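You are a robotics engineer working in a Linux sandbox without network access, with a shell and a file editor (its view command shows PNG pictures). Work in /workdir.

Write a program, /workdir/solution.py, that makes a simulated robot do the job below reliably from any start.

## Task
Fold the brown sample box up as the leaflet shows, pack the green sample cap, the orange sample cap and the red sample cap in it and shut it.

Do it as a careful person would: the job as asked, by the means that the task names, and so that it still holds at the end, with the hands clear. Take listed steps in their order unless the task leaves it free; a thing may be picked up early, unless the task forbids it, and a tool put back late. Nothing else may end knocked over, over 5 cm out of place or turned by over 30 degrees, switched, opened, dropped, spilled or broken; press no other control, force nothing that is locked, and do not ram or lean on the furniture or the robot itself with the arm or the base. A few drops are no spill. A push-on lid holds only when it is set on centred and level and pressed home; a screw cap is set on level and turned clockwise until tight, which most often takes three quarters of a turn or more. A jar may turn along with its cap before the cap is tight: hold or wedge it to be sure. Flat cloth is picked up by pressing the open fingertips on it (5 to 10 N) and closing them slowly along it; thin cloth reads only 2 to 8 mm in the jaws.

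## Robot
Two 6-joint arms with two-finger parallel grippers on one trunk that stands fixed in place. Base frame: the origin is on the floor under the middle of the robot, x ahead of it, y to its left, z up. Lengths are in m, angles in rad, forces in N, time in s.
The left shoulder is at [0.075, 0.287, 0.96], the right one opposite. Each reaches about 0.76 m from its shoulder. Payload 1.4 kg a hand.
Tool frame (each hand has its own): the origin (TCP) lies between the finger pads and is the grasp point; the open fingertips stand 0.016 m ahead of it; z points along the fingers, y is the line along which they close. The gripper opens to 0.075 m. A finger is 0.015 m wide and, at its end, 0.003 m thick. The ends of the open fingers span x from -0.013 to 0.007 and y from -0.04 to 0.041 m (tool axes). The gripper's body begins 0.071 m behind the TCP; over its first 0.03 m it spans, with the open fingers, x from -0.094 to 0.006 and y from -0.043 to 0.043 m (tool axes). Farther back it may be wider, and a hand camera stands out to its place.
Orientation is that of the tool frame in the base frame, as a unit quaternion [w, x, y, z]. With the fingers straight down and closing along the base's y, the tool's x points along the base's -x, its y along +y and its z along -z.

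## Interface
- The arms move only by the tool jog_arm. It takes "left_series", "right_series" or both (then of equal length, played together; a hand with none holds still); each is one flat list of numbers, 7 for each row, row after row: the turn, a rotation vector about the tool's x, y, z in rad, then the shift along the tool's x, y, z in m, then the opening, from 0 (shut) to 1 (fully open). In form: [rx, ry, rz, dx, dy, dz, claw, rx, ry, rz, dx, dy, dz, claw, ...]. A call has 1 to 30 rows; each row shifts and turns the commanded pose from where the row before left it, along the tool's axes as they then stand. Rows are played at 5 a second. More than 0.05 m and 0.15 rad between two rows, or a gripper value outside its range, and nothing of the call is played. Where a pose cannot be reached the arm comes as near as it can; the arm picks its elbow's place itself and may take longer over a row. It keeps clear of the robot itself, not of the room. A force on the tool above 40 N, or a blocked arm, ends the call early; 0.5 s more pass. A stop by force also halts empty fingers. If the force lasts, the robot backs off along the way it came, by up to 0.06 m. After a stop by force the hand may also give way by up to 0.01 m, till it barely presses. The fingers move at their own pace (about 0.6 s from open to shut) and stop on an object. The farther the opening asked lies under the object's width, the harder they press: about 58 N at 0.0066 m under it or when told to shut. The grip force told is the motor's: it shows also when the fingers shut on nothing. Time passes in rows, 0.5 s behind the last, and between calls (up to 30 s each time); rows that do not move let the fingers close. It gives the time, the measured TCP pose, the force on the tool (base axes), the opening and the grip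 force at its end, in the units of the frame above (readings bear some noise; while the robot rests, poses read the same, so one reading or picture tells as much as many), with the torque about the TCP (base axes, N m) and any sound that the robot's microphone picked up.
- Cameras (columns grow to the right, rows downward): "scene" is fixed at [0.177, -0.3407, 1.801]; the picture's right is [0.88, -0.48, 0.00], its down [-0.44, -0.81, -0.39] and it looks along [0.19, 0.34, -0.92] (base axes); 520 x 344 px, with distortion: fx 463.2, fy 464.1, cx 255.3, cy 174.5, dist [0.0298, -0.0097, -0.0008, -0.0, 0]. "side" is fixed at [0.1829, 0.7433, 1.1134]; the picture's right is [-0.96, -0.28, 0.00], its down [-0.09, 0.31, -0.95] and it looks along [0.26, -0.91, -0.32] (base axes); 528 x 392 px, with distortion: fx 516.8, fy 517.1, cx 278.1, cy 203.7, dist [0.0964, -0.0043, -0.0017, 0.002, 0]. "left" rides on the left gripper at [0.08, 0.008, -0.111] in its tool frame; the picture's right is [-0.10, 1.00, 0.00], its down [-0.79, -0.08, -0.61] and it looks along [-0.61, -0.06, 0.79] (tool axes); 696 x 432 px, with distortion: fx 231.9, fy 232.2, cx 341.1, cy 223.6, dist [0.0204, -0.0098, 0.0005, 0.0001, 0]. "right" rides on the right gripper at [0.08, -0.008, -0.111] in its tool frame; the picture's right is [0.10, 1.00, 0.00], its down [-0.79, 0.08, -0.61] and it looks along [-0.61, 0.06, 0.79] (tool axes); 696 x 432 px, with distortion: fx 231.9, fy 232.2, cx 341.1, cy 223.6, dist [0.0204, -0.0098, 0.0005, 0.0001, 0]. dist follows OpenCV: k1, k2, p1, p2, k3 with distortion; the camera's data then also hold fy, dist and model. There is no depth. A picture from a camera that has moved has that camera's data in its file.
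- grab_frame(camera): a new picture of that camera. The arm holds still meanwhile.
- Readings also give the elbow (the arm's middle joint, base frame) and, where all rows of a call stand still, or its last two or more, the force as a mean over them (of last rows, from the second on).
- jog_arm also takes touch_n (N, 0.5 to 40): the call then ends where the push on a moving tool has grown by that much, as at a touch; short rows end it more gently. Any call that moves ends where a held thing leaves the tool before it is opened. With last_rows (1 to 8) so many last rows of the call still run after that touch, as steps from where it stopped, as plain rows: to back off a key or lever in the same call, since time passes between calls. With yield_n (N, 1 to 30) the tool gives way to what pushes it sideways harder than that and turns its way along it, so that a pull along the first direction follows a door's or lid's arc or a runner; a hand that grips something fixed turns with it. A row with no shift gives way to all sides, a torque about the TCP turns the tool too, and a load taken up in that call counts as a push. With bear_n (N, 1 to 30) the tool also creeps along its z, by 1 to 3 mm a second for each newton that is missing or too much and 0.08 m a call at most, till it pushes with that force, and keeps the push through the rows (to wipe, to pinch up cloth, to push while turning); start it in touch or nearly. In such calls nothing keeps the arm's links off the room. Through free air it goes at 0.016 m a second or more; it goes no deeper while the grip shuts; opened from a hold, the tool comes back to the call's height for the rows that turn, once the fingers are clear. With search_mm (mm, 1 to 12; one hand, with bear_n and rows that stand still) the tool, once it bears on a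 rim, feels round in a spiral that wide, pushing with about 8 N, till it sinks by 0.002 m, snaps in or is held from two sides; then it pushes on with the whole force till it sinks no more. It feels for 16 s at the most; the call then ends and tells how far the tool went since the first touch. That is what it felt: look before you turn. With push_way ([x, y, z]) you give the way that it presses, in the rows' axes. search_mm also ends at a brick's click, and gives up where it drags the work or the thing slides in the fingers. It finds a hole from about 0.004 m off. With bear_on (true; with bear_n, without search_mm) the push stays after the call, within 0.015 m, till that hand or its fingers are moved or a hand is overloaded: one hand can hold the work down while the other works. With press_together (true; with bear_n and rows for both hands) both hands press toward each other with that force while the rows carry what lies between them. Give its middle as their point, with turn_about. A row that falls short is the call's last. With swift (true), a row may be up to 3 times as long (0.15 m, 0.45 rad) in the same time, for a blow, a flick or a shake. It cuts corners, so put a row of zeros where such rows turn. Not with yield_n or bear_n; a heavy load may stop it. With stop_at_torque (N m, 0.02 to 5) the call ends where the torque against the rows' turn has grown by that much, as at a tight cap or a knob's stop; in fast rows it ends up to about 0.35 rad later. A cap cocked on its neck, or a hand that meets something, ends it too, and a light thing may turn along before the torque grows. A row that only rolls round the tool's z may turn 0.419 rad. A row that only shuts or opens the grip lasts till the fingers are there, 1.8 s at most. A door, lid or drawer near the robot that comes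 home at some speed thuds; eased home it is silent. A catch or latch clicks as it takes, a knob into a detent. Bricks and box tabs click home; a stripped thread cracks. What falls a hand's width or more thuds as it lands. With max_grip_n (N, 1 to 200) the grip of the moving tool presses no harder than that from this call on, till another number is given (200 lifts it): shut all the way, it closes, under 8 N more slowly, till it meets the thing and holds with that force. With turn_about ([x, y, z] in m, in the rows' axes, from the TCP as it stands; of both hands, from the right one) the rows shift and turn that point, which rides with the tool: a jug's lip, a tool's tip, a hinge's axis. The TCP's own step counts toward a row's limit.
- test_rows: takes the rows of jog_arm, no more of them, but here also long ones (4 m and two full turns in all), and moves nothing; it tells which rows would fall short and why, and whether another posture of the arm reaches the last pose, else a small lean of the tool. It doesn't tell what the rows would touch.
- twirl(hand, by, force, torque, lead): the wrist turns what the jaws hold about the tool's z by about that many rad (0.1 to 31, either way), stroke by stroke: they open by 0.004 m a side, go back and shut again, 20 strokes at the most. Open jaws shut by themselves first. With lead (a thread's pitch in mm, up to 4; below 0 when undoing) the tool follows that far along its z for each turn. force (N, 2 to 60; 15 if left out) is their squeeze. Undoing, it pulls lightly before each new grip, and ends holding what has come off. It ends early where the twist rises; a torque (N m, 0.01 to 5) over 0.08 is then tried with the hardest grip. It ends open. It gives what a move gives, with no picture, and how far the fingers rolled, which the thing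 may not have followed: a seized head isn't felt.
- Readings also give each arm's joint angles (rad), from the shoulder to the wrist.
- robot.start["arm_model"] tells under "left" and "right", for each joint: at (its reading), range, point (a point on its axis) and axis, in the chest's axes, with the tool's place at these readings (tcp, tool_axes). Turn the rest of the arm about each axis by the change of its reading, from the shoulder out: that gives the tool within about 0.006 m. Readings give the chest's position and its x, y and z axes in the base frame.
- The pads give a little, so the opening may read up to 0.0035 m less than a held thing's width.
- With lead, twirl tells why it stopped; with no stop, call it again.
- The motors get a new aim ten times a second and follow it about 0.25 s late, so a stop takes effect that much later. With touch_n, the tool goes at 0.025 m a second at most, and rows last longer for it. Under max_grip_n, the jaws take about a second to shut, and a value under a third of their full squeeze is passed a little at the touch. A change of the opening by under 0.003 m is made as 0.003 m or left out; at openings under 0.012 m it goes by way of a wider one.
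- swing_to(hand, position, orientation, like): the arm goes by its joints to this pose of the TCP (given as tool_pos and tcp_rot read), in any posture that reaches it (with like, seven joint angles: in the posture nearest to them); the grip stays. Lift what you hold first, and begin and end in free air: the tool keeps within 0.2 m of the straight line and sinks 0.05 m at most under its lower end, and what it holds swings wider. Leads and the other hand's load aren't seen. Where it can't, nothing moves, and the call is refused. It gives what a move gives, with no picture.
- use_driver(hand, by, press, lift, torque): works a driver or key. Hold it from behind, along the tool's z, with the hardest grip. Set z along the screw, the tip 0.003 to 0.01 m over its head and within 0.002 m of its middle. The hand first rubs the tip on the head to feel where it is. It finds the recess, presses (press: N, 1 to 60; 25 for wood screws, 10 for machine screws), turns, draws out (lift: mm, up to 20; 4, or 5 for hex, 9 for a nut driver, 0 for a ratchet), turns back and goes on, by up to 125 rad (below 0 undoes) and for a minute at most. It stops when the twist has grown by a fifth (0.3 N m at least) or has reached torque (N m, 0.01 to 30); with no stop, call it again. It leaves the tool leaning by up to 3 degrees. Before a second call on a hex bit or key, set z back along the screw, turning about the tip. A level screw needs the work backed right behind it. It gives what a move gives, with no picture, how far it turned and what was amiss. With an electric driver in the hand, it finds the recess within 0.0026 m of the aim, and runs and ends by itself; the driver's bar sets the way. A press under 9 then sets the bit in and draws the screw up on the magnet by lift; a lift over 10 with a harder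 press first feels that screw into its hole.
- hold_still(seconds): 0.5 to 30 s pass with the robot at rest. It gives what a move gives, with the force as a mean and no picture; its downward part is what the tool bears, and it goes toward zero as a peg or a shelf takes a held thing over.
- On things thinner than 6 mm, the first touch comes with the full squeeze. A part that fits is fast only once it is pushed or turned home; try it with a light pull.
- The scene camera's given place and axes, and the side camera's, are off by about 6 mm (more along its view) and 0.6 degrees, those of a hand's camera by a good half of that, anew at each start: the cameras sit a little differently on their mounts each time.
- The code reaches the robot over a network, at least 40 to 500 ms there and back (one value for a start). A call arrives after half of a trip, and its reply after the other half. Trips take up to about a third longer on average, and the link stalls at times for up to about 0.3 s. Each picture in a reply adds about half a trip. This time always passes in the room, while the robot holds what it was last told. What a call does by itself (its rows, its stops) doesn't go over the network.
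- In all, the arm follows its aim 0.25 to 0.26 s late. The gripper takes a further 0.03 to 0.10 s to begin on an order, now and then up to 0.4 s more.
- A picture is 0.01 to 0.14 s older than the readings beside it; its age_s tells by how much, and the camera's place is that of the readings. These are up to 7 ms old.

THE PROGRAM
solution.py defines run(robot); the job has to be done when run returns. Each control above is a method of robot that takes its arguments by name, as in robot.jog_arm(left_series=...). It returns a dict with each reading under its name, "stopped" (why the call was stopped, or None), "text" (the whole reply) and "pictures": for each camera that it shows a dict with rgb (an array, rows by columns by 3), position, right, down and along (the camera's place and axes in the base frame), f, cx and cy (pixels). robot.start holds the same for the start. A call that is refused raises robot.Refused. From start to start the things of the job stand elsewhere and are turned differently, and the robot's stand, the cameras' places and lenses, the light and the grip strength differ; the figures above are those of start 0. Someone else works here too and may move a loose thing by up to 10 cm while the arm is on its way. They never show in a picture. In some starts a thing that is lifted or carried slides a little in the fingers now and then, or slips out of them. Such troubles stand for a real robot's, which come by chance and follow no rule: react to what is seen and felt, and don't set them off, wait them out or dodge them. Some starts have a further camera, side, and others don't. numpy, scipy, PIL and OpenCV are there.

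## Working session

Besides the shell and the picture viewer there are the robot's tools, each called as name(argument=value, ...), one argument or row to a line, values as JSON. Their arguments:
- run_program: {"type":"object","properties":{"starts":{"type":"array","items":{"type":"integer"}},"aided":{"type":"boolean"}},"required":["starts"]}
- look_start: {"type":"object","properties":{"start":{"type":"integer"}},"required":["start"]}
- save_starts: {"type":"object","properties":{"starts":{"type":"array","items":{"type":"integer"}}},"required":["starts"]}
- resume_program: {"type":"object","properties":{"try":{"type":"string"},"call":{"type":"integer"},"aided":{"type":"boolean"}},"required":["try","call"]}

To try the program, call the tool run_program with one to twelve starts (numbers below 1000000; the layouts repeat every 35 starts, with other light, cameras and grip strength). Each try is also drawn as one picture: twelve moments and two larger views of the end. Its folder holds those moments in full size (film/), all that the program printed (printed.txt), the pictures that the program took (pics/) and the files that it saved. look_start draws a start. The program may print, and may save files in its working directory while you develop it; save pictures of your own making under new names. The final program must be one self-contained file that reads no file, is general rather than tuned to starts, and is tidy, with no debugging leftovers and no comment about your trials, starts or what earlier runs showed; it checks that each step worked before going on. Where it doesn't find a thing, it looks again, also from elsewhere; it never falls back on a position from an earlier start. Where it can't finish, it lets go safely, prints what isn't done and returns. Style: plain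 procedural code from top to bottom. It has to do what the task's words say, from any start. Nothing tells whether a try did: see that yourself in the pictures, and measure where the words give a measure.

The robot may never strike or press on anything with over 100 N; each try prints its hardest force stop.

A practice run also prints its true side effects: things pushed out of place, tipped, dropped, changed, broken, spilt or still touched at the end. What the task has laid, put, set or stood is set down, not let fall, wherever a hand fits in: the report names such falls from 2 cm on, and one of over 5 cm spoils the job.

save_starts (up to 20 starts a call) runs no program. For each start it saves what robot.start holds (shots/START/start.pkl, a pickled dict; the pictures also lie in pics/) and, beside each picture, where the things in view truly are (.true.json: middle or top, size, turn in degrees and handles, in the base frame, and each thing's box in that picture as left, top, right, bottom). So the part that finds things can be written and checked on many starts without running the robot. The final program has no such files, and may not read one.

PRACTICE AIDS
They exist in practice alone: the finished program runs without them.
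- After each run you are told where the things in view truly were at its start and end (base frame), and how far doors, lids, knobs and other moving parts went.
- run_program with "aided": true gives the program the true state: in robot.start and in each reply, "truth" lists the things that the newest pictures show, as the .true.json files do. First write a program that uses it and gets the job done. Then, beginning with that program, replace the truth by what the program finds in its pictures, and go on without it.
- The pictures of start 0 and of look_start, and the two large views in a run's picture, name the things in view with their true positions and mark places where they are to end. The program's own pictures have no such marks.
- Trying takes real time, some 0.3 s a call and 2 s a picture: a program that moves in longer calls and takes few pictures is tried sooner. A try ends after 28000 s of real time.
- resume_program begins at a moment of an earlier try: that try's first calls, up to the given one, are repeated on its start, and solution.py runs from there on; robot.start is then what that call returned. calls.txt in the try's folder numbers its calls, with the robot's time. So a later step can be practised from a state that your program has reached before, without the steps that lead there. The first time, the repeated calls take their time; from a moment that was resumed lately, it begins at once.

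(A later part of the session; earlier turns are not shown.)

run_program(
  starts=[919976,293338,377270,229782,279308,224990,946867,135463,338744,549690,643352,704640],
)

```text
start 919976: the program ran to its end; ended at 1307 s after 651 calls; force stops 0; side effects: none; picture: runs/084_start919976/film.png
truly, at the start (base frame, m): brown sample box middle [0.289, -0.057, 0.741], turned -52.0 degrees; sample cap middle [0.25, 0.273, 0.753], turned -121.0 degrees; brown sample box inside top [0.29, -0.056, 0.743], turned -52.0 degrees; sample cap middle [0.534, -0.185, 0.753], turned -130.0 degrees; sample cap middle [0.391, -0.27, 0.753], turned 176.0 degrees; brown sample box left back ear middle [0.282, 0.093, 0.741], turned to 0.0 degrees (shut 90.0, open 0.0); brown sample box left lid wing middle [0.355, 0.138, 0.741], turned to 0.0 degrees (shut 90.0, open 0.0); brown sample box right front ear middle [0.294, -0.207, 0.741], turned to 0.0 degrees (shut 90.0, open 0.0); brown sample box back wall middle [0.358, -0.003, 0.741], turned to -0.0 degrees (shut 90.0, open 0.0); brown sample box left side middle [0.214, 0.039, 0.741], turned to 0.0 degrees (shut 90.0, open 0.0); brown sample box lid middle [0.422, 0.048, 0.741], turned to -0.0 degrees (shut 90.0, open 0.0); brown sample box right side middle [0.364, -0.153, 0.741], turned to 0.0 degrees (shut 90.0, open 0.0); brown sample box lid flap middle [0.483, 0.096, 0.741], turned to 0.0 degrees (shut 90.0, open 0.0); brown sample box right back ear middle [0.432, -0.099, 0.741], turned to 0.0 degrees (shut 90.0, open 0.0); brown sample box left front ear middle [0.144, -0.016, 0.741], turned to -0.0 degrees (shut 90.0, open 0.0); brown sample box front wall middle [0.22, -0.111, 0.741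], turned to -0.0 degrees (shut 90.0, open 0.0)
truly, at the end (base frame, m): brown sample box middle [0.371, -0.073, 0.741], turned 11.0 degrees; sample cap middle [0.311, -0.098, 0.756], turned -160.0 degrees; brown sample box inside top [0.37, -0.072, 0.743], turned 11.0 degrees; sample cap middle [0.367, -0.048, 0.756], turned -123.0 degrees; sample cap middle [0.429, -0.071, 0.756], turned -176.0 degrees; brown sample box left front ear middle [0.309, -0.151, 0.762], turned to 89.5 degrees (shut 90.0, open 0.0); brown sample box wall top middle [0.383, -0.136, 0.783], turned to 90.5 degrees (shut 90.0, open 0.0); brown sample box front wall middle [0.384, -0.139, 0.762], turned to 89.3 degrees (shut 90.0, open 0.0); brown sample box inner wall middle [0.382, -0.132, 0.762], turned to 88.5 degrees (shut 90.0, open 0.0); brown sample box lid flap middle [0.381, -0.128, 0.76], turned to 83.5 degrees (shut 90.0, open 0.0); brown sample box left side middle [0.271, -0.093, 0.762], turned to 90.0 degrees (shut 90.0, open 0.0); brown sample box left lid wing middle [0.274, -0.087, 0.764], turned to 89.0 degrees (shut 90.0, open 0.0); brown sample box lid middle [0.369, -0.067, 0.779], turned to 96.0 degrees (shut 90.0, open 0.0); brown sample box right front ear middle [0.457, -0.121, 0.762], turned to 89.5 degrees (shut 90.0, open 0.0); brown sample box left back ear middle [0.281, -0.027, 0.762], turned to 89.3 degrees (shut 90.0, open 0.0); brown sample box right side middle [0.47, -0.054, 0.762], turned to 89.8 degrees (shut 90.0, open 0.0)
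truly, parts that move: brown sample box left back ear turns from 90 (shut) to 0 (open) degrees: 0 at the start, -31.6 to 143.3 on the way, 89.3 at the end; brown sample box left lid wing turns from 90 (shut) to 0 (open) degrees: 0 at the start, -0.7 to 151.6 on the way, 89 at the end; brown sample box right front ear turns from 90 (shut) to 0 (open) degrees: 0 at the start, -28.6 to 146.2 on the way, 89.5 at the end; brown sample box back wall turns from 90 (shut) to 0 (open) degrees: -0 at the start, -0.2 to 90.7 on the way, 87.1 at the end; brown sample box left side turns from 90 (shut) to 0 (open) degrees: 0 at the start, 0 to 148.9 on the way, 90 at the end; brown sample box lid turns from 90 (shut) to 0 (open) degrees: -0 at the start, -1.2 to 96 on the way, 96 at the end; brown sample box right side turns from 90 (shut) to 0 (open) degrees: 0 at the start, -0.2 to 148.4 on the way, 89.8 at the end; brown sample box lid flap turns from 90 (shut) to 0 (open) degrees: 0 at the start, -5.2 to 99.6 on the way, 83.5 at the end
The box is folded, packed and shut.

start 293338: the program ran to its end; ended at 1337 s after 684 calls; force stops 0; side effects: none; picture: runs/084_start293338/film.png
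truly, at the start (base frame, m): brown sample box middle [0.353, 0.03, 0.741], turned -91.0 degrees; sample cap middle [0.325, 0.279, 0.753], turned 3.0 degrees; brown sample box inside top [0.354, 0.03, 0.743], turned -91.0 degrees; sample cap middle [0.22, -0.245, 0.753], turned -51.0 degrees; sample cap middle [0.368, -0.28, 0.753], turned -111.0 degrees; brown sample box left side middle [0.355, 0.152, 0.741], turned to 0.0 degrees (shut 90.0, open 0.0); brown sample box left front ear middle [0.266, 0.153, 0.741], turned to 0.0 degrees (shut 90.0, open 0.0); brown sample box right side middle [0.35, -0.093, 0.741], turned to 0.0 degrees (shut 90.0, open 0.0); brown sample box front wall middle [0.265, 0.031, 0.741], turned to -0.0 degrees (shut 90.0, open 0.0); brown sample box right back ear middle [0.437, -0.094, 0.741], turned to 0.0 degrees (shut 90.0, open 0.0); brown sample box wall top middle [0.242, 0.032, 0.741], turned to -0.0 degrees (shut 90.0, open 0.0); brown sample box right front ear middle [0.261, -0.09, 0.741], turned to 0.0 degrees (shut 90.0, open 0.0); brown sample box inner wall middle [0.218, 0.032, 0.741], turned to 0.0 degrees (shut 90.0, open 0.0); brown sample box left back ear middle [0.442, 0.15, 0.741], turned to 0.0 degrees (shut 90.0, open 0.0); brown sample box back wall middle [0.44, 0.028, 0.741], turned to -0.0 degrees (shut 90.0, open 0.0); brown sample box right lid wing middle [0.522, -0.086, 0.741], turned to 0.0 degrees (shut 90.0, open 0.0)
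truly, at the end (base frame, m): brown sample box middle [0.377, -0.12, 0.741], turned 8.0 degrees; sample cap middle [0.319, -0.14, 0.756], turned -18.0 degrees; brown sample box inside top [0.377, -0.118, 0.743], turned 8.0 degrees; sample cap middle [0.371, -0.094, 0.756], turned -42.0 degrees; sample cap middle [0.437, -0.122, 0.756], turned 169.0 degrees; brown sample box left front ear middle [0.312, -0.194, 0.762], turned to 89.5 degrees (shut 90.0, open 0.0); brown sample box wall top middle [0.387, -0.183, 0.783], turned to 88.4 degrees (shut 90.0, open 0.0); brown sample box front wall middle [0.387, -0.186, 0.762], turned to 89.3 degrees (shut 90.0, open 0.0); brown sample box inner wall middle [0.386, -0.179, 0.763], turned to 90.6 degrees (shut 90.0, open 0.0); brown sample box lid flap middle [0.386, -0.175, 0.76], turned to 83.5 degrees (shut 90.0, open 0.0); brown sample box left side middle [0.277, -0.135, 0.762], turned to 90.2 degrees (shut 90.0, open 0.0); brown sample box left lid wing middle [0.281, -0.129, 0.764], turned to 89.0 degrees (shut 90.0, open 0.0); brown sample box lid middle [0.376, -0.113, 0.779], turned to 96.0 degrees (shut 90.0, open 0.0); brown sample box right front ear middle [0.462, -0.172, 0.762], turned to 89.5 degrees (shut 90.0, open 0.0); brown sample box left back ear middle [0.291, -0.069, 0.762], turned to 89.3 degrees (shut 90.0, open 0.0); brown sample box back wall middle [0.368, -0.053, 0.762], turned to 87.1 degrees (shut 90.0, open 0.0)
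truly, parts that move: brown sample box left side turns from 90 (shut) to 0 (open) degrees: 0 at the start, 0 to 148.4 on the way, 90.2 at the end; brown sample box left front ear turns from 90 (shut) to 0 (open) degrees: 0 at the start, -28.8 to 146.7 on the way, 89.5 at the end; brown sample box right side turns from 90 (shut) to 0 (open) degrees: 0 at the start, 0 to 148.5 on the way, 89.7 at the end; brown sample box front wall turns from 90 (shut) to 0 (open) degrees: -0 at the start, -0.1 to 90.6 on the way, 89.3 at the end; brown sample box right back ear turns from 90 (shut) to 0 (open) degrees: 0 at the start, -29.8 to 144.3 on the way, 89.3 at the end; brown sample box wall top turns from 90 (shut) to 0 (open) degrees: -0 at the start, -0.1 to 98.5 on the way, 88.4 at the end; brown sample box right front ear turns from 90 (shut) to 0 (open) degrees: 0 at the start, -29.1 to 147.3 on the way, 89.5 at the end; brown sample box inner wall turns from 90 (shut) to 0 (open) degrees: 0 at the start, -2.3 to 109.7 on the way, 90.6 at the end
The box is folded, packed and shut.

start 377270: the program ran to its end; ended at 1207 s after 629 calls; force stops 0; side effects: none; picture: runs/084_start377270/film.png
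truly, at the start (base frame, m): brown sample box middle [0.405, 0.022, 0.741], turned -98.0 degrees; sample cap middle [0.404, 0.298, 0.753], turned 106.0 degrees; brown sample box inside top [0.407, 0.022, 0.743], turned -98.0 degrees; sample cap middle [0.377, -0.256, 0.753], turned -26.0 degrees; sample cap middle [0.36, -0.146, 0.753], turned 54.0 degrees; brown sample box right side middle [0.387, -0.099, 0.741], turned to 0.0 degrees (shut 90.0, open 0.0); brown sample box right front ear middle [0.299, -0.086, 0.741], turned to 0.0 degrees (shut 90.0, open 0.0); brown sample box left front ear middle [0.335, 0.156, 0.741], turned to -0.0 degrees (shut 90.0, open 0.0); brown sample box right back ear middle [0.473, -0.111, 0.742], turned to 0.0 degrees (shut 90.0, open 0.0); brown sample box wall top middle [0.295, 0.038, 0.741], turned to 0.0 degrees (shut 90.0, open 0.0); brown sample box inner wall middle [0.272, 0.042, 0.741], turned to 0.0 degrees (shut 90.0, open 0.0); brown sample box front wall middle [0.319, 0.035, 0.741], turned to 0.0 degrees (shut 90.0, open 0.0); brown sample box left side middle [0.423, 0.143, 0.741], turned to -0.0 degrees (shut 90.0, open 0.0); brown sample box right lid wing middle [0.559, -0.114, 0.742], turned to 0.0 degrees (shut 90.0, open 0.0); brown sample box back wall middle [0.491, 0.009, 0.742], turned to 0.0 degrees (shut 90.0, open 0.0); brown sample box left back ear middle [0.508, 0.13, 0.742], turned to 0.0 degrees (shut 90.0, open 0.0)
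truly, at the end (base frame, m): brown sample box middle [0.351, -0.011, 0.741], turned 8.0 degrees; sample cap middle [0.289, -0.03, 0.756], turned 115.0 degrees; brown sample box inside top [0.351, -0.009, 0.743], turned 8.0 degrees; sample cap middle [0.344, 0.014, 0.756], turned -17.0 degrees; sample cap middle [0.413, -0.016, 0.756], turned 18.0 degrees; brown sample box back wall middle [0.342, 0.056, 0.762], turned to 87.1 degrees (shut 90.0, open 0.0); brown sample box left back ear middle [0.265, 0.042, 0.762], turned to 89.3 degrees (shut 90.0, open 0.0); brown sample box left front ear middle [0.284, -0.083, 0.762], turned to 89.5 degrees (shut 90.0, open 0.0); brown sample box wall top middle [0.359, -0.074, 0.783], turned to 90.6 degrees (shut 90.0, open 0.0); brown sample box right back ear middle [0.42, 0.063, 0.762], turned to 89.3 degrees (shut 90.0, open 0.0); brown sample box front wall middle [0.36, -0.077, 0.762], turned to 89.3 degrees (shut 90.0, open 0.0); brown sample box inner wall middle [0.359, -0.07, 0.762], turned to 88.4 degrees (shut 90.0, open 0.0); brown sample box lid flap middle [0.358, -0.065, 0.76], turned to 83.5 degrees (shut 90.0, open 0.0); brown sample box lid middle [0.35, -0.004, 0.779], turned to 95.9 degrees (shut 90.0, open 0.0); brown sample box left lid wing middle [0.254, -0.018, 0.764], turned to 89.0 degrees (shut 90.0, open 0.0); brown sample box left side middle [0.25, -0.024, 0.762], turned to 90.1 degrees (shut 90.0, open 0.0)
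truly, parts that move: brown sample box right side turns from 90 (shut) to 0 (open) degrees: 0 at the start, 0 to 148.1 on the way, 90.4 at the end; brown sample box right front ear turns from 90 (shut) to 0 (open) degrees: 0 at the start, -27.8 to 145.3 on the way, 89.5 at the end; brown sample box left front ear turns from 90 (shut) to 0 (open) degrees: -0 at the start, -29.5 to 147.2 on the way, 89.5 at the end; brown sample box right back ear turns from 90 (shut) to 0 (open) degrees: 0 at the start, -28.4 to 143.8 on the way, 89.3 at the end; brown sample box wall top turns from 90 (shut) to 0 (open) degrees: 0 at the start, -0.1 to 98.7 on the way, 90.6 at the end; brown sample box inner wall turns from 90 (shut) to 0 (open) degrees: 0 at the start, -2.8 to 110.5 on the way, 88.4 at the end; brown sample box front wall turns from 90 (shut) to 0 (open) degrees: 0 at the start, -0.1 to 90.7 on the way, 89.3 at the end; brown sample box left side turns from 90 (shut) to 0 (open) degrees: -0 at the start, -0.1 to 148.6 on the way, 90.1 at the end
The box is folded, packed and shut.

start 229782: the program ran to its end; ended at 1550 s after 680 calls; force stops 0; side effects: none; picture: runs/084_start229782/film.png
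truly, at the start (base frame, m): brown sample box middle [0.503, 0.077, 0.741], turned -170.0 degrees; sample cap middle [0.505, 0.373, 0.753], turned 50.0 degrees; brown sample box inside top [0.503, 0.075, 0.743], turned -170.0 degrees; sample cap middle [0.359, -0.161, 0.753], turned 62.0 degrees; sample cap middle [0.453, -0.267, 0.753], turned 53.0 degrees; brown sample box right front ear middle [0.368, 0.144, 0.741], turned to -0.0 degrees (shut 90.0, open 0.0); brown sample box right side middle [0.382, 0.057, 0.741], turned to 0.0 degrees (shut 90.0, open 0.0); brown sample box right back ear middle [0.397, -0.029, 0.741], turned to 0.0 degrees (shut 90.0, open 0.0); brown sample box right lid wing middle [0.421, -0.111, 0.741], turned to 0.0 degrees (shut 90.0, open 0.0); brown sample box front wall middle [0.488, 0.163, 0.741], turned to -0.0 degrees (shut 90.0, open 0.0); brown sample box wall top middle [0.484, 0.187, 0.741], turned to -0.0 degrees (shut 90.0, open 0.0); brown sample box inner wall middle [0.48, 0.21, 0.741], turned to 0.0 degrees (shut 90.0, open 0.0); brown sample box back wall middle [0.517, -0.009, 0.741], turned to -0.0 degrees (shut 90.0, open 0.0); brown sample box lid middle [0.531, -0.09, 0.741], turned to -0.0 degrees (shut 90.0, open 0.0); brown sample box lid flap middle [0.544, -0.166, 0.741], turned to 0.0 degrees (shut 90.0, open 0.0); brown sample box left front ear middle [0.608, 0.185, 0.741], turned to -0.0 degrees (shut 90.0, open 0.0)
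truly, at the end (base frame, m): brown sample box middle [0.416, -0.01, 0.741], turned 7.0 degrees; sample cap middle [0.358, -0.027, 0.756], turned 119.0 degrees; brown sample box inside top [0.416, -0.008, 0.743], turned 7.0 degrees; sample cap middle [0.412, 0.016, 0.756], turned 48.0 degrees; sample cap middle [0.476, -0.015, 0.756], turned 60.0 degrees; brown sample box left back ear middle [0.33, 0.043, 0.762], turned to 89.3 degrees (shut 90.0, open 0.0); brown sample box left front ear middle [0.348, -0.082, 0.762], turned to 89.5 degrees (shut 90.0, open 0.0); brown sample box back wall middle [0.408, 0.057, 0.762], turned to 87.1 degrees (shut 90.0, open 0.0); brown sample box wall top middle [0.424, -0.073, 0.782], turned to 92.7 degrees (shut 90.0, open 0.0); brown sample box front wall middle [0.424, -0.076, 0.762], turned to 89.3 degrees (shut 90.0, open 0.0); brown sample box inner wall middle [0.423, -0.069, 0.762], turned to 86.4 degrees (shut 90.0, open 0.0); brown sample box left lid wing middle [0.319, -0.017, 0.764], turned to 89.2 degrees (shut 90.0, open 0.0); brown sample box lid flap middle [0.423, -0.065, 0.76], turned to 83.4 degrees (shut 90.0, open 0.0); brown sample box right back ear middle [0.486, 0.063, 0.762], turned to 89.3 degrees (shut 90.0, open 0.0); brown sample box left side middle [0.315, -0.022, 0.762], turned to 89.8 degrees (shut 90.0, open 0.0); brown sample box lid middle [0.415, -0.003, 0.779], turned to 96.0 degrees (shut 90.0, open 0.0)
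truly, parts that move: brown sample box right front ear turns from 90 (shut) to 0 (open) degrees: -0 at the start, -30.1 to 144.7 on the way, 89.5 at the end; brown sample box right side turns from 90 (shut) to 0 (open) degrees: 0 at the start, -0.1 to 148.7 on the way, 89.8 at the end; brown sample box right back ear turns from 90 (shut) to 0 (open) degrees: 0 at the start, -30.8 to 145.1 on the way, 89.3 at the end; brown sample box right lid wing turns from 90 (shut) to 0 (open) degrees: 0 at the start, -0.2 to 152.2 on the way, 89.7 at the end; brown sample box front wall turns from 90 (shut) to 0 (open) degrees: -0 at the start, -0.3 to 90.7 on the way, 89.3 at the end; brown sample box wall top turns from 90 (shut) to 0 (open) degrees: -0 at the start, -0.1 to 98.6 on the way, 92.7 at the end; brown sample box inner wall turns from 90 (shut) to 0 (open) degrees: 0 at the start, -1.7 to 109.9 on the way, 86.4 at the end; brown sample box back wall turns from 90 (shut) to 0 (open) degrees: -0 at the start, -0.7 to 90.7 on the way, 87.1 at the end
orange cap: the right hand isn't holding the cap, or holds card with it
The box is folded, packed and shut.

start 279308: the program ran to its end; ended at 1140 s after 612 calls; force stops 0; side effects: none; picture: runs/084_start279308/film.png
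truly, at the start (base frame, m): brown sample box middle [0.392, 0.092, 0.741], turned 159.0 degrees; sample cap middle [0.242, 0.33, 0.753], turned -109.0 degrees; brown sample box inside top [0.391, 0.091, 0.743], turned 159.0 degrees; sample cap middle [0.516, -0.111, 0.753], turned 103.0 degrees; sample cap middle [0.38, -0.232, 0.753], turned -111.0 degrees; brown sample box right lid wing middle [0.225, -0.026, 0.741], turned to 0.0 degrees (shut 90.0, open 0.0); brown sample box lid middle [0.33, -0.065, 0.741], turned to -0.0 degrees (shut 90.0, open 0.0); brown sample box lid flap middle [0.302, -0.137, 0.741], turned to 0.0 degrees (shut 90.0, open 0.0); brown sample box right back ear middle [0.247, 0.056, 0.741], turned to 0.0 degrees (shut 90.0, open 0.0); brown sample box back wall middle [0.36, 0.011, 0.741], turned to -0.0 degrees (shut 90.0, open 0.0); brown sample box right front ear middle [0.311, 0.22, 0.741], turned to -0.0 degrees (shut 90.0, open 0.0); brown sample box right side middle [0.278, 0.137, 0.741], turned to 0.0 degrees (shut 90.0, open 0.0); brown sample box front wall middle [0.424, 0.174, 0.741], turned to -0.0 degrees (shut 90.0, open 0.0); brown sample box wall top middle [0.433, 0.196, 0.741], turned to -0.0 degrees (shut 90.0, open 0.0); brown sample box inner wall middle [0.441, 0.218, 0.741], turned to 0.0 degrees (shut 90.0, open 0.0); brown sample box left lid wing middle [0.433, -0.109, 0.741], turned to 0.0 degrees (shut 90.0, open 0.0)
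truly, at the end (base frame, m): brown sample box middle [0.358, -0.064, 0.741], turned 10.0 degrees; sample cap middle [0.301, -0.087, 0.756], turned -148.0 degrees; brown sample box inside top [0.357, -0.062, 0.743], turned 10.0 degrees; sample cap middle [0.346, -0.041, 0.756], turned 83.0 degrees; sample cap middle [0.421, -0.067, 0.756], turned -102.0 degrees; brown sample box left front ear middle [0.294, -0.139, 0.762], turned to 89.5 degrees (shut 90.0, open 0.0); brown sample box wall top middle [0.369, -0.126, 0.783], turned to 90.4 degrees (shut 90.0, open 0.0); brown sample box front wall middle [0.369, -0.13, 0.762], turned to 89.3 degrees (shut 90.0, open 0.0); brown sample box inner wall middle [0.368, -0.123, 0.762], turned to 88.6 degrees (shut 90.0, open 0.0); brown sample box lid flap middle [0.367, -0.118, 0.76], turned to 83.5 degrees (shut 90.0, open 0.0); brown sample box left side middle [0.258, -0.081, 0.762], turned to 90.5 degrees (shut 90.0, open 0.0); brown sample box left lid wing middle [0.261, -0.075, 0.764], turned to 89.1 degrees (shut 90.0, open 0.0); brown sample box right front ear middle [0.443, -0.113, 0.762], turned to 89.5 degrees (shut 90.0, open 0.0); brown sample box lid middle [0.357, -0.057, 0.779], turned to 95.9 degrees (shut 90.0, open 0.0); brown sample box back wall middle [0.346, 0.003, 0.762], turned to 87.1 degrees (shut 90.0, open 0.0); brown sample box left back ear middle [0.27, -0.014, 0.762], turned to 89.3 degrees (shut 90.0, open 0.0)
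truly, parts that move: brown sample box right lid wing turns from 90 (shut) to 0 (open) degrees: 0 at the start, 0 to 151.5 on the way, 89.1 at the end; brown sample box lid turns from 90 (shut) to 0 (open) degrees: -0 at the start, -2 to 96 on the way, 95.9 at the end; brown sample box lid flap turns from 90 (shut) to 0 (open) degrees: 0 at the start, -4 to 111.6 on the way, 83.5 at the end; brown sample box right back ear turns from 90 (shut) to 0 (open) degrees: 0 at the start, -30.7 to 145.2 on the way, 89.3 at the end; brown sample box back wall turns from 90 (shut) to 0 (open) degrees: -0 at the start, -0.3 to 90.7 on the way, 87.1 at the end; brown sample box right front ear turns from 90 (shut) to 0 (open) degrees: -0 at the start, -30.1 to 146.4 on the way, 89.5 at the end; brown sample box right side turns from 90 (shut) to 0 (open) degrees: 0 at the start, 0 to 148.7 on the way, 89.7 at the end; brown sample box front wall turns from 90 (shut) to 0 (open) degrees: -0 at the start, -0.1 to 90.6 on the way, 89.3 at the end
The box is folded, packed and shut.

start 224990: the program ran to its end; ended at 1462 s after 733 calls; force stops 0; side effects: none; picture: runs/084_start224990/film.png
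truly, at the start (base frame, m): brown sample box middle [0.442, 0.059, 0.741], turned -65.0 degrees; sample cap middle [0.335, 0.277, 0.753], turned 62.0 degrees; brown sample box inside top [0.443, 0.06, 0.743], turned -65.0 degrees; sample cap middle [0.435, -0.186, 0.753], turned 52.0 degrees; sample cap middle [0.528, -0.191, 0.753], turned -99.0 degrees; brown sample box left front ear middle [0.309, 0.132, 0.741], turned to 0.0 degrees (shut 90.0, open 0.0); brown sample box front wall middle [0.363, 0.022, 0.741], turned to -0.0 degrees (shut 90.0, open 0.0); brown sample box wall top middle [0.341, 0.012, 0.741], turned to -0.0 degrees (shut 90.0, open 0.0); brown sample box left side middle [0.39, 0.17, 0.741], turned to 0.0 degrees (shut 90.0, open 0.0); brown sample box inner wall middle [0.32, 0.002, 0.741], turned to 0.0 degrees (shut 90.0, open 0.0); brown sample box left back ear middle [0.468, 0.207, 0.741], turned to 0.0 degrees (shut 90.0, open 0.0); brown sample box back wall middle [0.521, 0.097, 0.741], turned to -0.0 degrees (shut 90.0, open 0.0); brown sample box right front ear middle [0.413, -0.089, 0.741], turned to 0.0 degrees (shut 90.0, open 0.0); brown sample box right side middle [0.494, -0.051, 0.741], turned to 0.0 degrees (shut 90.0, open 0.0); brown sample box left lid wing middle [0.549, 0.234, 0.741], turned to 0.0 degrees (shut 90.0, open 0.0); brown sample box lid middle [0.595, 0.132, 0.741], turned to -0.0 degrees (shut 90.0, open 0.0)
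truly, at the end (base frame, m): brown sample box middle [0.369, 0.004, 0.741], turned 11.0 degrees; sample cap middle [0.313, -0.017, 0.756], turned 68.0 degrees; brown sample box inside top [0.369, 0.006, 0.743], turned 11.0 degrees; sample cap middle [0.366, 0.031, 0.756], turned 59.0 degrees; sample cap middle [0.428, 0.005, 0.756], turned -90.0 degrees; brown sample box left front ear middle [0.307, -0.072, 0.762], turned to 89.5 degrees (shut 90.0, open 0.0); brown sample box left back ear middle [0.281, 0.052, 0.762], turned to 89.3 degrees (shut 90.0, open 0.0); brown sample box back wall middle [0.357, 0.071, 0.762], turned to 87.1 degrees (shut 90.0, open 0.0); brown sample box wall top middle [0.381, -0.058, 0.783], turned to 87.0 degrees (shut 90.0, open 0.0); brown sample box front wall middle [0.382, -0.061, 0.762], turned to 89.3 degrees (shut 90.0, open 0.0); brown sample box inner wall middle [0.38, -0.054, 0.763], turned to 92.0 degrees (shut 90.0, open 0.0); brown sample box right back ear middle [0.435, 0.081, 0.762], turned to 89.3 degrees (shut 90.0, open 0.0); brown sample box lid flap middle [0.379, -0.05, 0.76], turned to 83.5 degrees (shut 90.0, open 0.0); brown sample box lid middle [0.368, 0.011, 0.779], turned to 95.9 degrees (shut 90.0, open 0.0); brown sample box left side middle [0.27, -0.014, 0.762], turned to 90.3 degrees (shut 90.0, open 0.0); brown sample box left lid wing middle [0.273, -0.008, 0.764], turned to 89.1 degrees (shut 90.0, open 0.0)
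truly, parts that move: brown sample box left front ear turns from 90 (shut) to 0 (open) degrees: 0 at the start, -29.7 to 145.1 on the way, 89.5 at the end; brown sample box front wall turns from 90 (shut) to 0 (open) degrees: -0 at the start, -0.1 to 90.6 on the way, 89.3 at the end; brown sample box wall top turns from 90 (shut) to 0 (open) degrees: -0 at the start, -0.1 to 98.6 on the way, 87 at the end; brown sample box left side turns from 90 (shut) to 0 (open) degrees: 0 at the start, 0 to 148.6 on the way, 90.3 at the end; brown sample box inner wall turns from 90 (shut) to 0 (open) degrees: 0 at the start, -2.5 to 110.4 on the way, 92 at the end; brown sample box left back ear turns from 90 (shut) to 0 (open) degrees: 0 at the start, -30.4 to 145.1 on the way, 89.3 at the end; brown sample box back wall turns from 90 (shut) to 0 (open) degrees: -0 at the start, -0.5 to 90.7 on the way, 87.1 at the end; brown sample box right front ear turns from 90 (shut) to 0 (open) degrees: 0 at the start, -29.9 to 145.9 on the way, 89.5 at the end
The box is folded, packed and shut.

start 946867: the program ran to its end; ended at 1490 s after 737 calls; force stops 0; side effects: none; picture: runs/084_start946867/film.png
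truly, at the start (base frame, m): brown sample box middle [0.417, 0.11, 0.741], turned -107.0 degrees; sample cap middle [0.418, 0.438, 0.753], turned -21.0 degrees; brown sample box inside top [0.419, 0.109, 0.743], turned -107.0 degrees; sample cap middle [0.362, -0.093, 0.753], turned 27.0 degrees; sample cap middle [0.46, -0.112, 0.753], turned -33.0 degrees; brown sample box left front ear middle [0.368, 0.252, 0.741], turned to 0.0 degrees (shut 90.0, open 0.0); brown sample box wall top middle [0.311, 0.143, 0.741], turned to -0.0 degrees (shut 90.0, open 0.0); brown sample box inner wall middle [0.289, 0.15, 0.741], turned to 0.0 degrees (shut 90.0, open 0.0); brown sample box front wall middle [0.334, 0.136, 0.741], turned to -0.0 degrees (shut 90.0, open 0.0); brown sample box left side middle [0.453, 0.226, 0.741], turned to 0.0 degrees (shut 90.0, open 0.0); brown sample box right front ear middle [0.296, 0.02, 0.741], turned to 0.0 degrees (shut 90.0, open 0.0); brown sample box left back ear middle [0.536, 0.2, 0.741], turned to 0.0 degrees (shut 90.0, open 0.0); brown sample box back wall middle [0.5, 0.084, 0.741], turned to -0.0 degrees (shut 90.0, open 0.0); brown sample box right side middle [0.381, -0.007, 0.741], turned to 0.0 degrees (shut 90.0, open 0.0); brown sample box right back ear middle [0.464, -0.032, 0.741], turned to 0.0 degrees (shut 90.0, open 0.0); brown sample box left lid wing middle [0.614, 0.166, 0.741], turned to 0.0 degrees (shut 90.0, open 0.0)
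truly, at the end (base frame, m): brown sample box middle [0.371, -0.008, 0.741], turned 7.0 degrees; sample cap middle [0.316, -0.027, 0.756], turned -15.0 degrees; brown sample box inside top [0.371, -0.007, 0.743], turned 7.0 degrees; sample cap middle [0.368, 0.018, 0.756], turned 33.0 degrees; sample cap middle [0.431, -0.014, 0.756], turned -87.0 degrees; brown sample box left front ear middle [0.303, -0.081, 0.762], turned to 89.5 degrees (shut 90.0, open 0.0); brown sample box left back ear middle [0.285, 0.045, 0.762], turned to 89.3 degrees (shut 90.0, open 0.0); brown sample box back wall middle [0.362, 0.059, 0.762], turned to 87.1 degrees (shut 90.0, open 0.0); brown sample box wall top middle [0.379, -0.071, 0.783], turned to 86.1 degrees (shut 90.0, open 0.0); brown sample box front wall middle [0.379, -0.075, 0.762], turned to 89.3 degrees (shut 90.0, open 0.0); brown sample box inner wall middle [0.378, -0.067, 0.763], turned to 92.9 degrees (shut 90.0, open 0.0); brown sample box lid flap middle [0.378, -0.063, 0.76], turned to 83.5 degrees (shut 90.0, open 0.0); brown sample box right back ear middle [0.441, 0.064, 0.762], turned to 89.3 degrees (shut 90.0, open 0.0); brown sample box lid middle [0.37, -0.001, 0.779], turned to 95.9 degrees (shut 90.0, open 0.0); brown sample box left side middle [0.27, -0.021, 0.762], turned to 89.8 degrees (shut 90.0, open 0.0); brown sample box left lid wing middle [0.274, -0.015, 0.764], turned to 89.3 degrees (shut 90.0, open 0.0)
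truly, parts that move: brown sample box left front ear turns from 90 (shut) to 0 (open) degrees: 0 at the start, -30.5 to 145.9 on the way, 89.5 at the end; brown sample box wall top turns from 90 (shut) to 0 (open) degrees: -0 at the start, -0.1 to 98.6 on the way, 86.1 at the end; brown sample box inner wall turns from 90 (shut) to 0 (open) degrees: 0 at the start, -2.4 to 112.4 on the way, 92.9 at the end; brown sample box front wall turns from 90 (shut) to 0 (open) degrees: -0 at the start, -0.4 to 90.8 on the way, 89.3 at the end; brown sample box left side turns from 90 (shut) to 0 (open) degrees: 0 at the start, -0.1 to 148.8 on the way, 89.8 at the end; brown sample box right front ear turns from 90 (shut) to 0 (open) degrees: 0 at the start, -28.1 to 146.4 on the way, 89.5 at the end; brown sample box left back ear turns from 90 (shut) to 0 (open) degrees: 0 at the start, -31.2 to 145.1 on the way, 89.3 at the end; brown sample box back wall turns from 90 (shut) to 0 (open) degrees: -0 at the start, -0.2 to 90.7 on the way, 87.1 at the end
The box is folded, packed and shut.

start 135463: the program ran to its end; ended at 1291 s after 642 calls; force stops 0; side effects: none; picture: runs/084_start135463/film.png
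truly, at the start (base frame, m): brown sample box middle [0.339, -0.031, 0.741], turned -96.0 degrees; sample cap middle [0.345, 0.28, 0.753], turned 154.0 degrees; brown sample box inside top [0.341, -0.032, 0.743], turned -96.0 degrees; sample cap middle [0.285, -0.318, 0.753], turned -178.0 degrees; sample cap middle [0.402, -0.29, 0.753], turned 168.0 degrees; brown sample box front wall middle [0.252, -0.023, 0.741], turned to -0.0 degrees (shut 90.0, open 0.0); brown sample box left front ear middle [0.263, 0.099, 0.741], turned to 0.0 degrees (shut 90.0, open 0.0); brown sample box wall top middle [0.229, -0.02, 0.741], turned to -0.0 degrees (shut 90.0, open 0.0); brown sample box inner wall middle [0.205, -0.018, 0.741], turned to -0.0 degrees (shut 90.0, open 0.0); brown sample box left side middle [0.352, 0.09, 0.741], turned to 0.0 degrees (shut 90.0, open 0.0); brown sample box right side middle [0.327, -0.153, 0.741], turned to 0.0 degrees (shut 90.0, open 0.0); brown sample box right back ear middle [0.413, -0.161, 0.741], turned to 0.0 degrees (shut 90.0, open 0.0); brown sample box right front ear middle [0.238, -0.144, 0.741], turned to 0.0 degrees (shut 90.0, open 0.0); brown sample box left back ear middle [0.438, 0.081, 0.741], turned to 0.0 degrees (shut 90.0, open 0.0); brown sample box back wall middle [0.426, -0.04, 0.741], turned to -0.0 degrees (shut 90.0, open 0.0); brown sample box right lid wing middle [0.499, -0.161, 0.741], turned to 0.0 degrees (shut 90.0, open 0.0)
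truly, at the end (base frame, m): brown sample box middle [0.359, -0.048, 0.741], turned 8.0 degrees; sample cap middle [0.303, -0.066, 0.756], turned 105.0 degrees; brown sample box inside top [0.359, -0.047, 0.743], turned 8.0 degrees; sample cap middle [0.355, -0.02, 0.756], turned -164.0 degrees; sample cap middle [0.419, -0.051, 0.756], turned 147.0 degrees; brown sample box left front ear middle [0.293, -0.121, 0.762], turned to 89.5 degrees (shut 90.0, open 0.0); brown sample box wall top middle [0.368, -0.111, 0.783], turned to 89.8 degrees (shut 90.0, open 0.0); brown sample box front wall middle [0.368, -0.115, 0.762], turned to 89.3 degrees (shut 90.0, open 0.0); brown sample box inner wall middle [0.367, -0.108, 0.762], turned to 89.2 degrees (shut 90.0, open 0.0); brown sample box lid flap middle [0.367, -0.103, 0.76], turned to 83.5 degrees (shut 90.0, open 0.0); brown sample box left side middle [0.259, -0.062, 0.762], turned to 89.8 degrees (shut 90.0, open 0.0); brown sample box left lid wing middle [0.262, -0.056, 0.764], turned to 89.0 degrees (shut 90.0, open 0.0); brown sample box back wall middle [0.35, 0.019, 0.762], turned to 87.1 degrees (shut 90.0, open 0.0); brown sample box left back ear middle [0.273, 0.004, 0.762], turned to 89.3 degrees (shut 90.0, open 0.0); brown sample box right front ear middle [0.443, -0.101, 0.762], turned to 89.5 degrees (shut 90.0, open 0.0); brown sample box lid middle [0.358, -0.041, 0.779], turned to 96.0 degrees (shut 90.0, open 0.0)
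truly, parts that move: brown sample box front wall turns from 90 (shut) to 0 (open) degrees: -0 at the start, -0.3 to 90.7 on the way, 89.3 at the end; brown sample box left front ear turns from 90 (shut) to 0 (open) degrees: 0 at the start, -29.6 to 146.4 on the way, 89.5 at the end; brown sample box wall top turns from 90 (shut) to 0 (open) degrees: -0 at the start, -0.2 to 98.6 on the way, 89.8 at the end; brown sample box inner wall turns from 90 (shut) to 0 (open) degrees: -0 at the start, -2.3 to 107.7 on the way, 89.2 at the end; brown sample box left side turns from 90 (shut) to 0 (open) degrees: 0 at the start, 0 to 148.6 on the way, 89.8 at the end; brown sample box right side turns from 90 (shut) to 0 (open) degrees: 0 at the start, 0 to 148.2 on the way, 89.8 at the end; brown sample box right back ear turns from 90 (shut) to 0 (open) degrees: 0 at the start, -28.5 to 144.1 on the way, 89.3 at the end; brown sample box right front ear turns from 90 (shut) to 0 (open) degrees: 0 at the start, -27.9 to 146.3 on the way, 89.5 at the end
orange cap: the right hand isn't holding the cap, or holds card with it
The box is folded, packed and shut.

start 338744: the program ran to its end; ended at 1365 s after 715 calls; force stops 1, the hardest at 40 N; side effects: none; picture: runs/084_start338744/film.png
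truly, at the start (base frame, m): brown sample box middle [0.343, -0.08, 0.741], turned -110.0 degrees; sample cap middle [0.443, 0.119, 0.753], turned 42.0 degrees; brown sample box inside top [0.345, -0.08, 0.743], turned -110.0 degrees; sample cap middle [0.273, -0.288, 0.753], turned -27.0 degrees; sample cap middle [0.459, -0.352, 0.753], turned 77.0 degrees; brown sample box left front ear middle [0.301, 0.065, 0.741], turned to 0.0 degrees (shut 90.0, open 0.0); brown sample box wall top middle [0.238, -0.042, 0.741], turned to -0.0 degrees (shut 90.0, open 0.0); brown sample box front wall middle [0.261, -0.05, 0.741], turned to -0.0 degrees (shut 90.0, open 0.0); brown sample box inner wall middle [0.216, -0.034, 0.741], turned to 0.0 degrees (shut 90.0, open 0.0); brown sample box left side middle [0.384, 0.035, 0.741], turned to 0.0 degrees (shut 90.0, open 0.0); brown sample box right side middle [0.302, -0.195, 0.741], turned to 0.0 degrees (shut 90.0, open 0.0); brown sample box right back ear middle [0.383, -0.224, 0.741], turned to 0.0 degrees (shut 90.0, open 0.0); brown sample box right front ear middle [0.218, -0.165, 0.741], turned to 0.0 degrees (shut 90.0, open 0.0); brown sample box left back ear middle [0.466, 0.006, 0.741], turned to 0.0 degrees (shut 90.0, open 0.0); brown sample box back wall middle [0.425, -0.109, 0.741], turned to -0.0 degrees (shut 90.0, open 0.0); brown sample box right lid wing middle [0.467, -0.244, 0.741], turned to 0.0 degrees (shut 90.0, open 0.0)
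truly, at the end (base frame, m): brown sample box middle [0.357, -0.145, 0.741], turned 8.0 degrees; sample cap middle [0.304, -0.166, 0.756], turned 16.0 degrees; brown sample box inside top [0.357, -0.143, 0.743], turned 8.0 degrees; sample cap middle [0.357, -0.121, 0.756], turned -96.0 degrees; sample cap middle [0.411, -0.151, 0.756], turned 87.0 degrees; brown sample box left front ear middle [0.29, -0.218, 0.762], turned to 89.5 degrees (shut 90.0, open 0.0); brown sample box wall top middle [0.365, -0.208, 0.783], turned to 89.7 degrees (shut 90.0, open 0.0); brown sample box front wall middle [0.366, -0.211, 0.762], turned to 89.3 degrees (shut 90.0, open 0.0); brown sample box inner wall middle [0.365, -0.204, 0.762], turned to 89.3 degrees (shut 90.0, open 0.0); brown sample box lid flap middle [0.364, -0.199, 0.76], turned to 83.5 degrees (shut 90.0, open 0.0); brown sample box left side middle [0.256, -0.159, 0.762], turned to 90.3 degrees (shut 90.0, open 0.0); brown sample box left lid wing middle [0.26, -0.153, 0.764], turned to 89.0 degrees (shut 90.0, open 0.0); brown sample box lid middle [0.356, -0.138, 0.779], turned to 96.0 degrees (shut 90.0, open 0.0); brown sample box right front ear middle [0.441, -0.197, 0.762], turned to 89.5 degrees (shut 90.0, open 0.0); brown sample box left back ear middle [0.271, -0.093, 0.762], turned to 89.3 degrees (shut 90.0, open 0.0); brown sample box back wall middle [0.348, -0.078, 0.762], turned to 87.1 degrees (shut 90.0, open 0.0)
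truly, parts that move: brown sample box left front ear turns from 90 (shut) to 0 (open) degrees: 0 at the start, -29.1 to 147.4 on the way, 89.5 at the end; brown sample box wall top turns from 90 (shut) to 0 (open) degrees: -0 at the start, -0.1 to 98.5 on the way, 89.7 at the end; brown sample box front wall turns from 90 (shut) to 0 (open) degrees: -0 at the start, -0.1 to 90.7 on the way, 89.3 at the end; brown sample box inner wall turns from 90 (shut) to 0 (open) degrees: 0 at the start, -1.5 to 111.3 on the way, 89.3 at the end; brown sample box left side turns from 90 (shut) to 0 (open) degrees: 0 at the start, 0 to 148.5 on the way, 90.3 at the end; brown sample box right side turns from 90 (shut) to 0 (open) degrees: 0 at the start, 0 to 149 on the way, 89.8 at the end; brown sample box right back ear turns from 90 (shut) to 0 (open) degrees: 0 at the start, -32.3 to 145.1 on the way, 89.3 at the end; brown sample box right front ear turns from 90 (shut) to 0 (open) degrees: 0 at the start, -31.6 to 146.8 on the way, 89.5 at the end
roll the front wall over and lock it: a move was cut short (stopped in row 2 (right hand): the force on the tool passed its limit at 40 N (the readings are from after the stop); the commanded pose is now the measured one)
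The box is folded, packed and shut.

start 549690: the program ran to its end; ended at 1395 s after 670 calls; force stops 0; side effects: none; picture: runs/084_start549690/film.png
truly, at the start (base frame, m): brown sample box middle [0.521, 0.067, 0.741], turned 75.0 degrees; sample cap middle [0.425, 0.335, 0.753], turned -51.0 degrees; brown sample box inside top [0.52, 0.068, 0.743], turned 75.0 degrees; sample cap middle [0.325, -0.224, 0.753], turned 6.0 degrees; sample cap middle [0.549, -0.189, 0.753], turned 111.0 degrees; brown sample box lid flap middle [0.283, 0.132, 0.741], turned to 0.0 degrees (shut 90.0, open 0.0); brown sample box lid middle [0.358, 0.112, 0.741], turned to -0.0 degrees (shut 90.0, open 0.0); brown sample box right lid wing middle [0.385, 0.221, 0.741], turned to 0.0 degrees (shut 90.0, open 0.0); brown sample box left lid wing middle [0.326, 0.004, 0.741], turned to 0.0 degrees (shut 90.0, open 0.0); brown sample box back wall middle [0.437, 0.09, 0.741], turned to -0.0 degrees (shut 90.0, open 0.0); brown sample box right back ear middle [0.47, 0.208, 0.741], turned to 0.0 degrees (shut 90.0, open 0.0); brown sample box left back ear middle [0.406, -0.027, 0.741], turned to 0.0 degrees (shut 90.0, open 0.0); brown sample box right side middle [0.553, 0.185, 0.741], turned to 0.0 degrees (shut 90.0, open 0.0); brown sample box left side middle [0.489, -0.05, 0.741], turned to 0.0 degrees (shut 90.0, open 0.0); brown sample box front wall middle [0.605, 0.044, 0.741], turned to -0.0 degrees (shut 90.0, open 0.0); brown sample box right front ear middle [0.639, 0.162, 0.741], turned to -0.0 degrees (shut 90.0, open 0.0)
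truly, at the end (base frame, m): brown sample box middle [0.371, -0.048, 0.741], turned 8.0 degrees; sample cap middle [0.312, -0.07, 0.756], turned -43.0 degrees; brown sample box inside top [0.371, -0.047, 0.743], turned 8.0 degrees; sample cap middle [0.369, -0.025, 0.756], turned 13.0 degrees; sample cap middle [0.431, -0.051, 0.756], turned 118.0 degrees; brown sample box left front ear middle [0.306, -0.122, 0.762], turned to 89.5 degrees (shut 90.0, open 0.0); brown sample box wall top middle [0.38, -0.111, 0.782], turned to 90.8 degrees (shut 90.0, open 0.0); brown sample box front wall middle [0.381, -0.114, 0.762], turned to 89.3 degrees (shut 90.0, open 0.0); brown sample box inner wall middle [0.38, -0.107, 0.762], turned to 88.2 degrees (shut 90.0, open 0.0); brown sample box lid flap middle [0.379, -0.103, 0.76], turned to 83.5 degrees (shut 90.0, open 0.0); brown sample box left side middle [0.271, -0.063, 0.762], turned to 90.6 degrees (shut 90.0, open 0.0); brown sample box left lid wing middle [0.274, -0.057, 0.764], turned to 88.7 degrees (shut 90.0, open 0.0); brown sample box right front ear middle [0.456, -0.1, 0.762], turned to 89.5 degrees (shut 90.0, open 0.0); brown sample box lid middle [0.37, -0.041, 0.779], turned to 96.0 degrees (shut 90.0, open 0.0); brown sample box left back ear middle [0.285, 0.003, 0.762], turned to 89.3 degrees (shut 90.0, open 0.0); brown sample box back wall middle [0.361, 0.019, 0.762], turned to 87.1 degrees (shut 90.0, open 0.0)
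truly, parts that move: brown sample box lid flap turns from 90 (shut) to 0 (open) degrees: 0 at the start, -7.9 to 106.3 on the way, 83.5 at the end; brown sample box lid turns from 90 (shut) to 0 (open) degrees: -0 at the start, -0.3 to 96 on the way, 96 at the end; brown sample box right lid wing turns from 90 (shut) to 0 (open) degrees: 0 at the start, -0.1 to 153.1 on the way, 89.7 at the end; brown sample box left lid wing turns from 90 (shut) to 0 (open) degrees: 0 at the start, 0 to 151.6 on the way, 88.7 at the end; brown sample box back wall turns from 90 (shut) to 0 (open) degrees: -0 at the start, -0.4 to 90.7 on the way, 87.1 at the end; brown sample box right back ear turns from 90 (shut) to 0 (open) degrees: 0 at the start, -34.2 to 145.3 on the way, 89.3 at the end; brown sample box left back ear turns from 90 (shut) to 0 (open) degrees: 0 at the start, -30.7 to 144.9 on the way, 89.3 at the end; brown sample box right side turns from 90 (shut) to 0 (open) degrees: 0 at the start, -0.1 to 149.5 on the way, 89.8 at the end
The box is folded, packed and shut.

start 643352: the program ran to its end; ended at 1509 s after 646 calls; force stops 0; side effects: none; picture: runs/084_start643352/film.png
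truly, at the start (base frame, m): brown sample box middle [0.359, -0.011, 0.741], turned -99.0 degrees; sample cap middle [0.399, 0.197, 0.753], turned 18.0 degrees; brown sample box inside top [0.361, -0.011, 0.743], turned -99.0 degrees; sample cap middle [0.328, -0.286, 0.753], turned 49.0 degrees; sample cap middle [0.52, -0.23, 0.753], turned -116.0 degrees; brown sample box front wall middle [0.273, 0.003, 0.741], turned to -0.0 degrees (shut 90.0, open 0.0); brown sample box wall top middle [0.25, 0.007, 0.741], turned to -0.0 degrees (shut 90.0, open 0.0); brown sample box inner wall middle [0.227, 0.01, 0.741], turned to 0.0 degrees (shut 90.0, open 0.0); brown sample box right side middle [0.34, -0.131, 0.741], turned to 0.0 degrees (shut 90.0, open 0.0); brown sample box right back ear middle [0.426, -0.145, 0.741], turned to 0.0 degrees (shut 90.0, open 0.0); brown sample box left front ear middle [0.291, 0.124, 0.741], turned to 0.0 degrees (shut 90.0, open 0.0); brown sample box left side middle [0.379, 0.11, 0.741], turned to 0.0 degrees (shut 90.0, open 0.0); brown sample box right front ear middle [0.252, -0.117, 0.741], turned to 0.0 degrees (shut 90.0, open 0.0); brown sample box right lid wing middle [0.511, -0.149, 0.741], turned to 0.0 degrees (shut 90.0, open 0.0); brown sample box back wall middle [0.446, -0.025, 0.741], turned to -0.0 degrees (shut 90.0, open 0.0); brown sample box left back ear middle [0.464, 0.096, 0.741], turned to 0.0 degrees (shut 90.0, open 0.0)
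truly, at the end (base frame, m): brown sample box middle [0.361, -0.051, 0.741], turned 5.0 degrees; sample cap middle [0.304, -0.07, 0.756], turned -20.0 degrees; brown sample box inside top [0.361, -0.05, 0.743], turned 5.0 degrees; sample cap middle [0.36, -0.03, 0.756], turned 40.0 degrees; sample cap middle [0.425, -0.058, 0.756], turned -109.0 degrees; brown sample box left front ear middle [0.292, -0.122, 0.762], turned to 89.5 degrees (shut 90.0, open 0.0); brown sample box wall top middle [0.367, -0.115, 0.783], turned to 90.1 degrees (shut 90.0, open 0.0); brown sample box front wall middle [0.368, -0.118, 0.762], turned to 89.3 degrees (shut 90.0, open 0.0); brown sample box inner wall middle [0.367, -0.111, 0.762], turned to 89.0 degrees (shut 90.0, open 0.0); brown sample box lid flap middle [0.366, -0.106, 0.76], turned to 83.5 degrees (shut 90.0, open 0.0); brown sample box left side middle [0.26, -0.061, 0.762], turned to 90.3 degrees (shut 90.0, open 0.0); brown sample box left lid wing middle [0.264, -0.055, 0.764], turned to 89.3 degrees (shut 90.0, open 0.0); brown sample box left back ear middle [0.278, 0.005, 0.762], turned to 89.3 degrees (shut 90.0, open 0.0); brown sample box back wall middle [0.355, 0.016, 0.762], turned to 87.1 degrees (shut 90.0, open 0.0); brown sample box right front ear middle [0.443, -0.107, 0.762], turned to 89.5 degrees (shut 90.0, open 0.0); brown sample box lid middle [0.361, -0.044, 0.779], turned to 95.9 degrees (shut 90.0, open 0.0)
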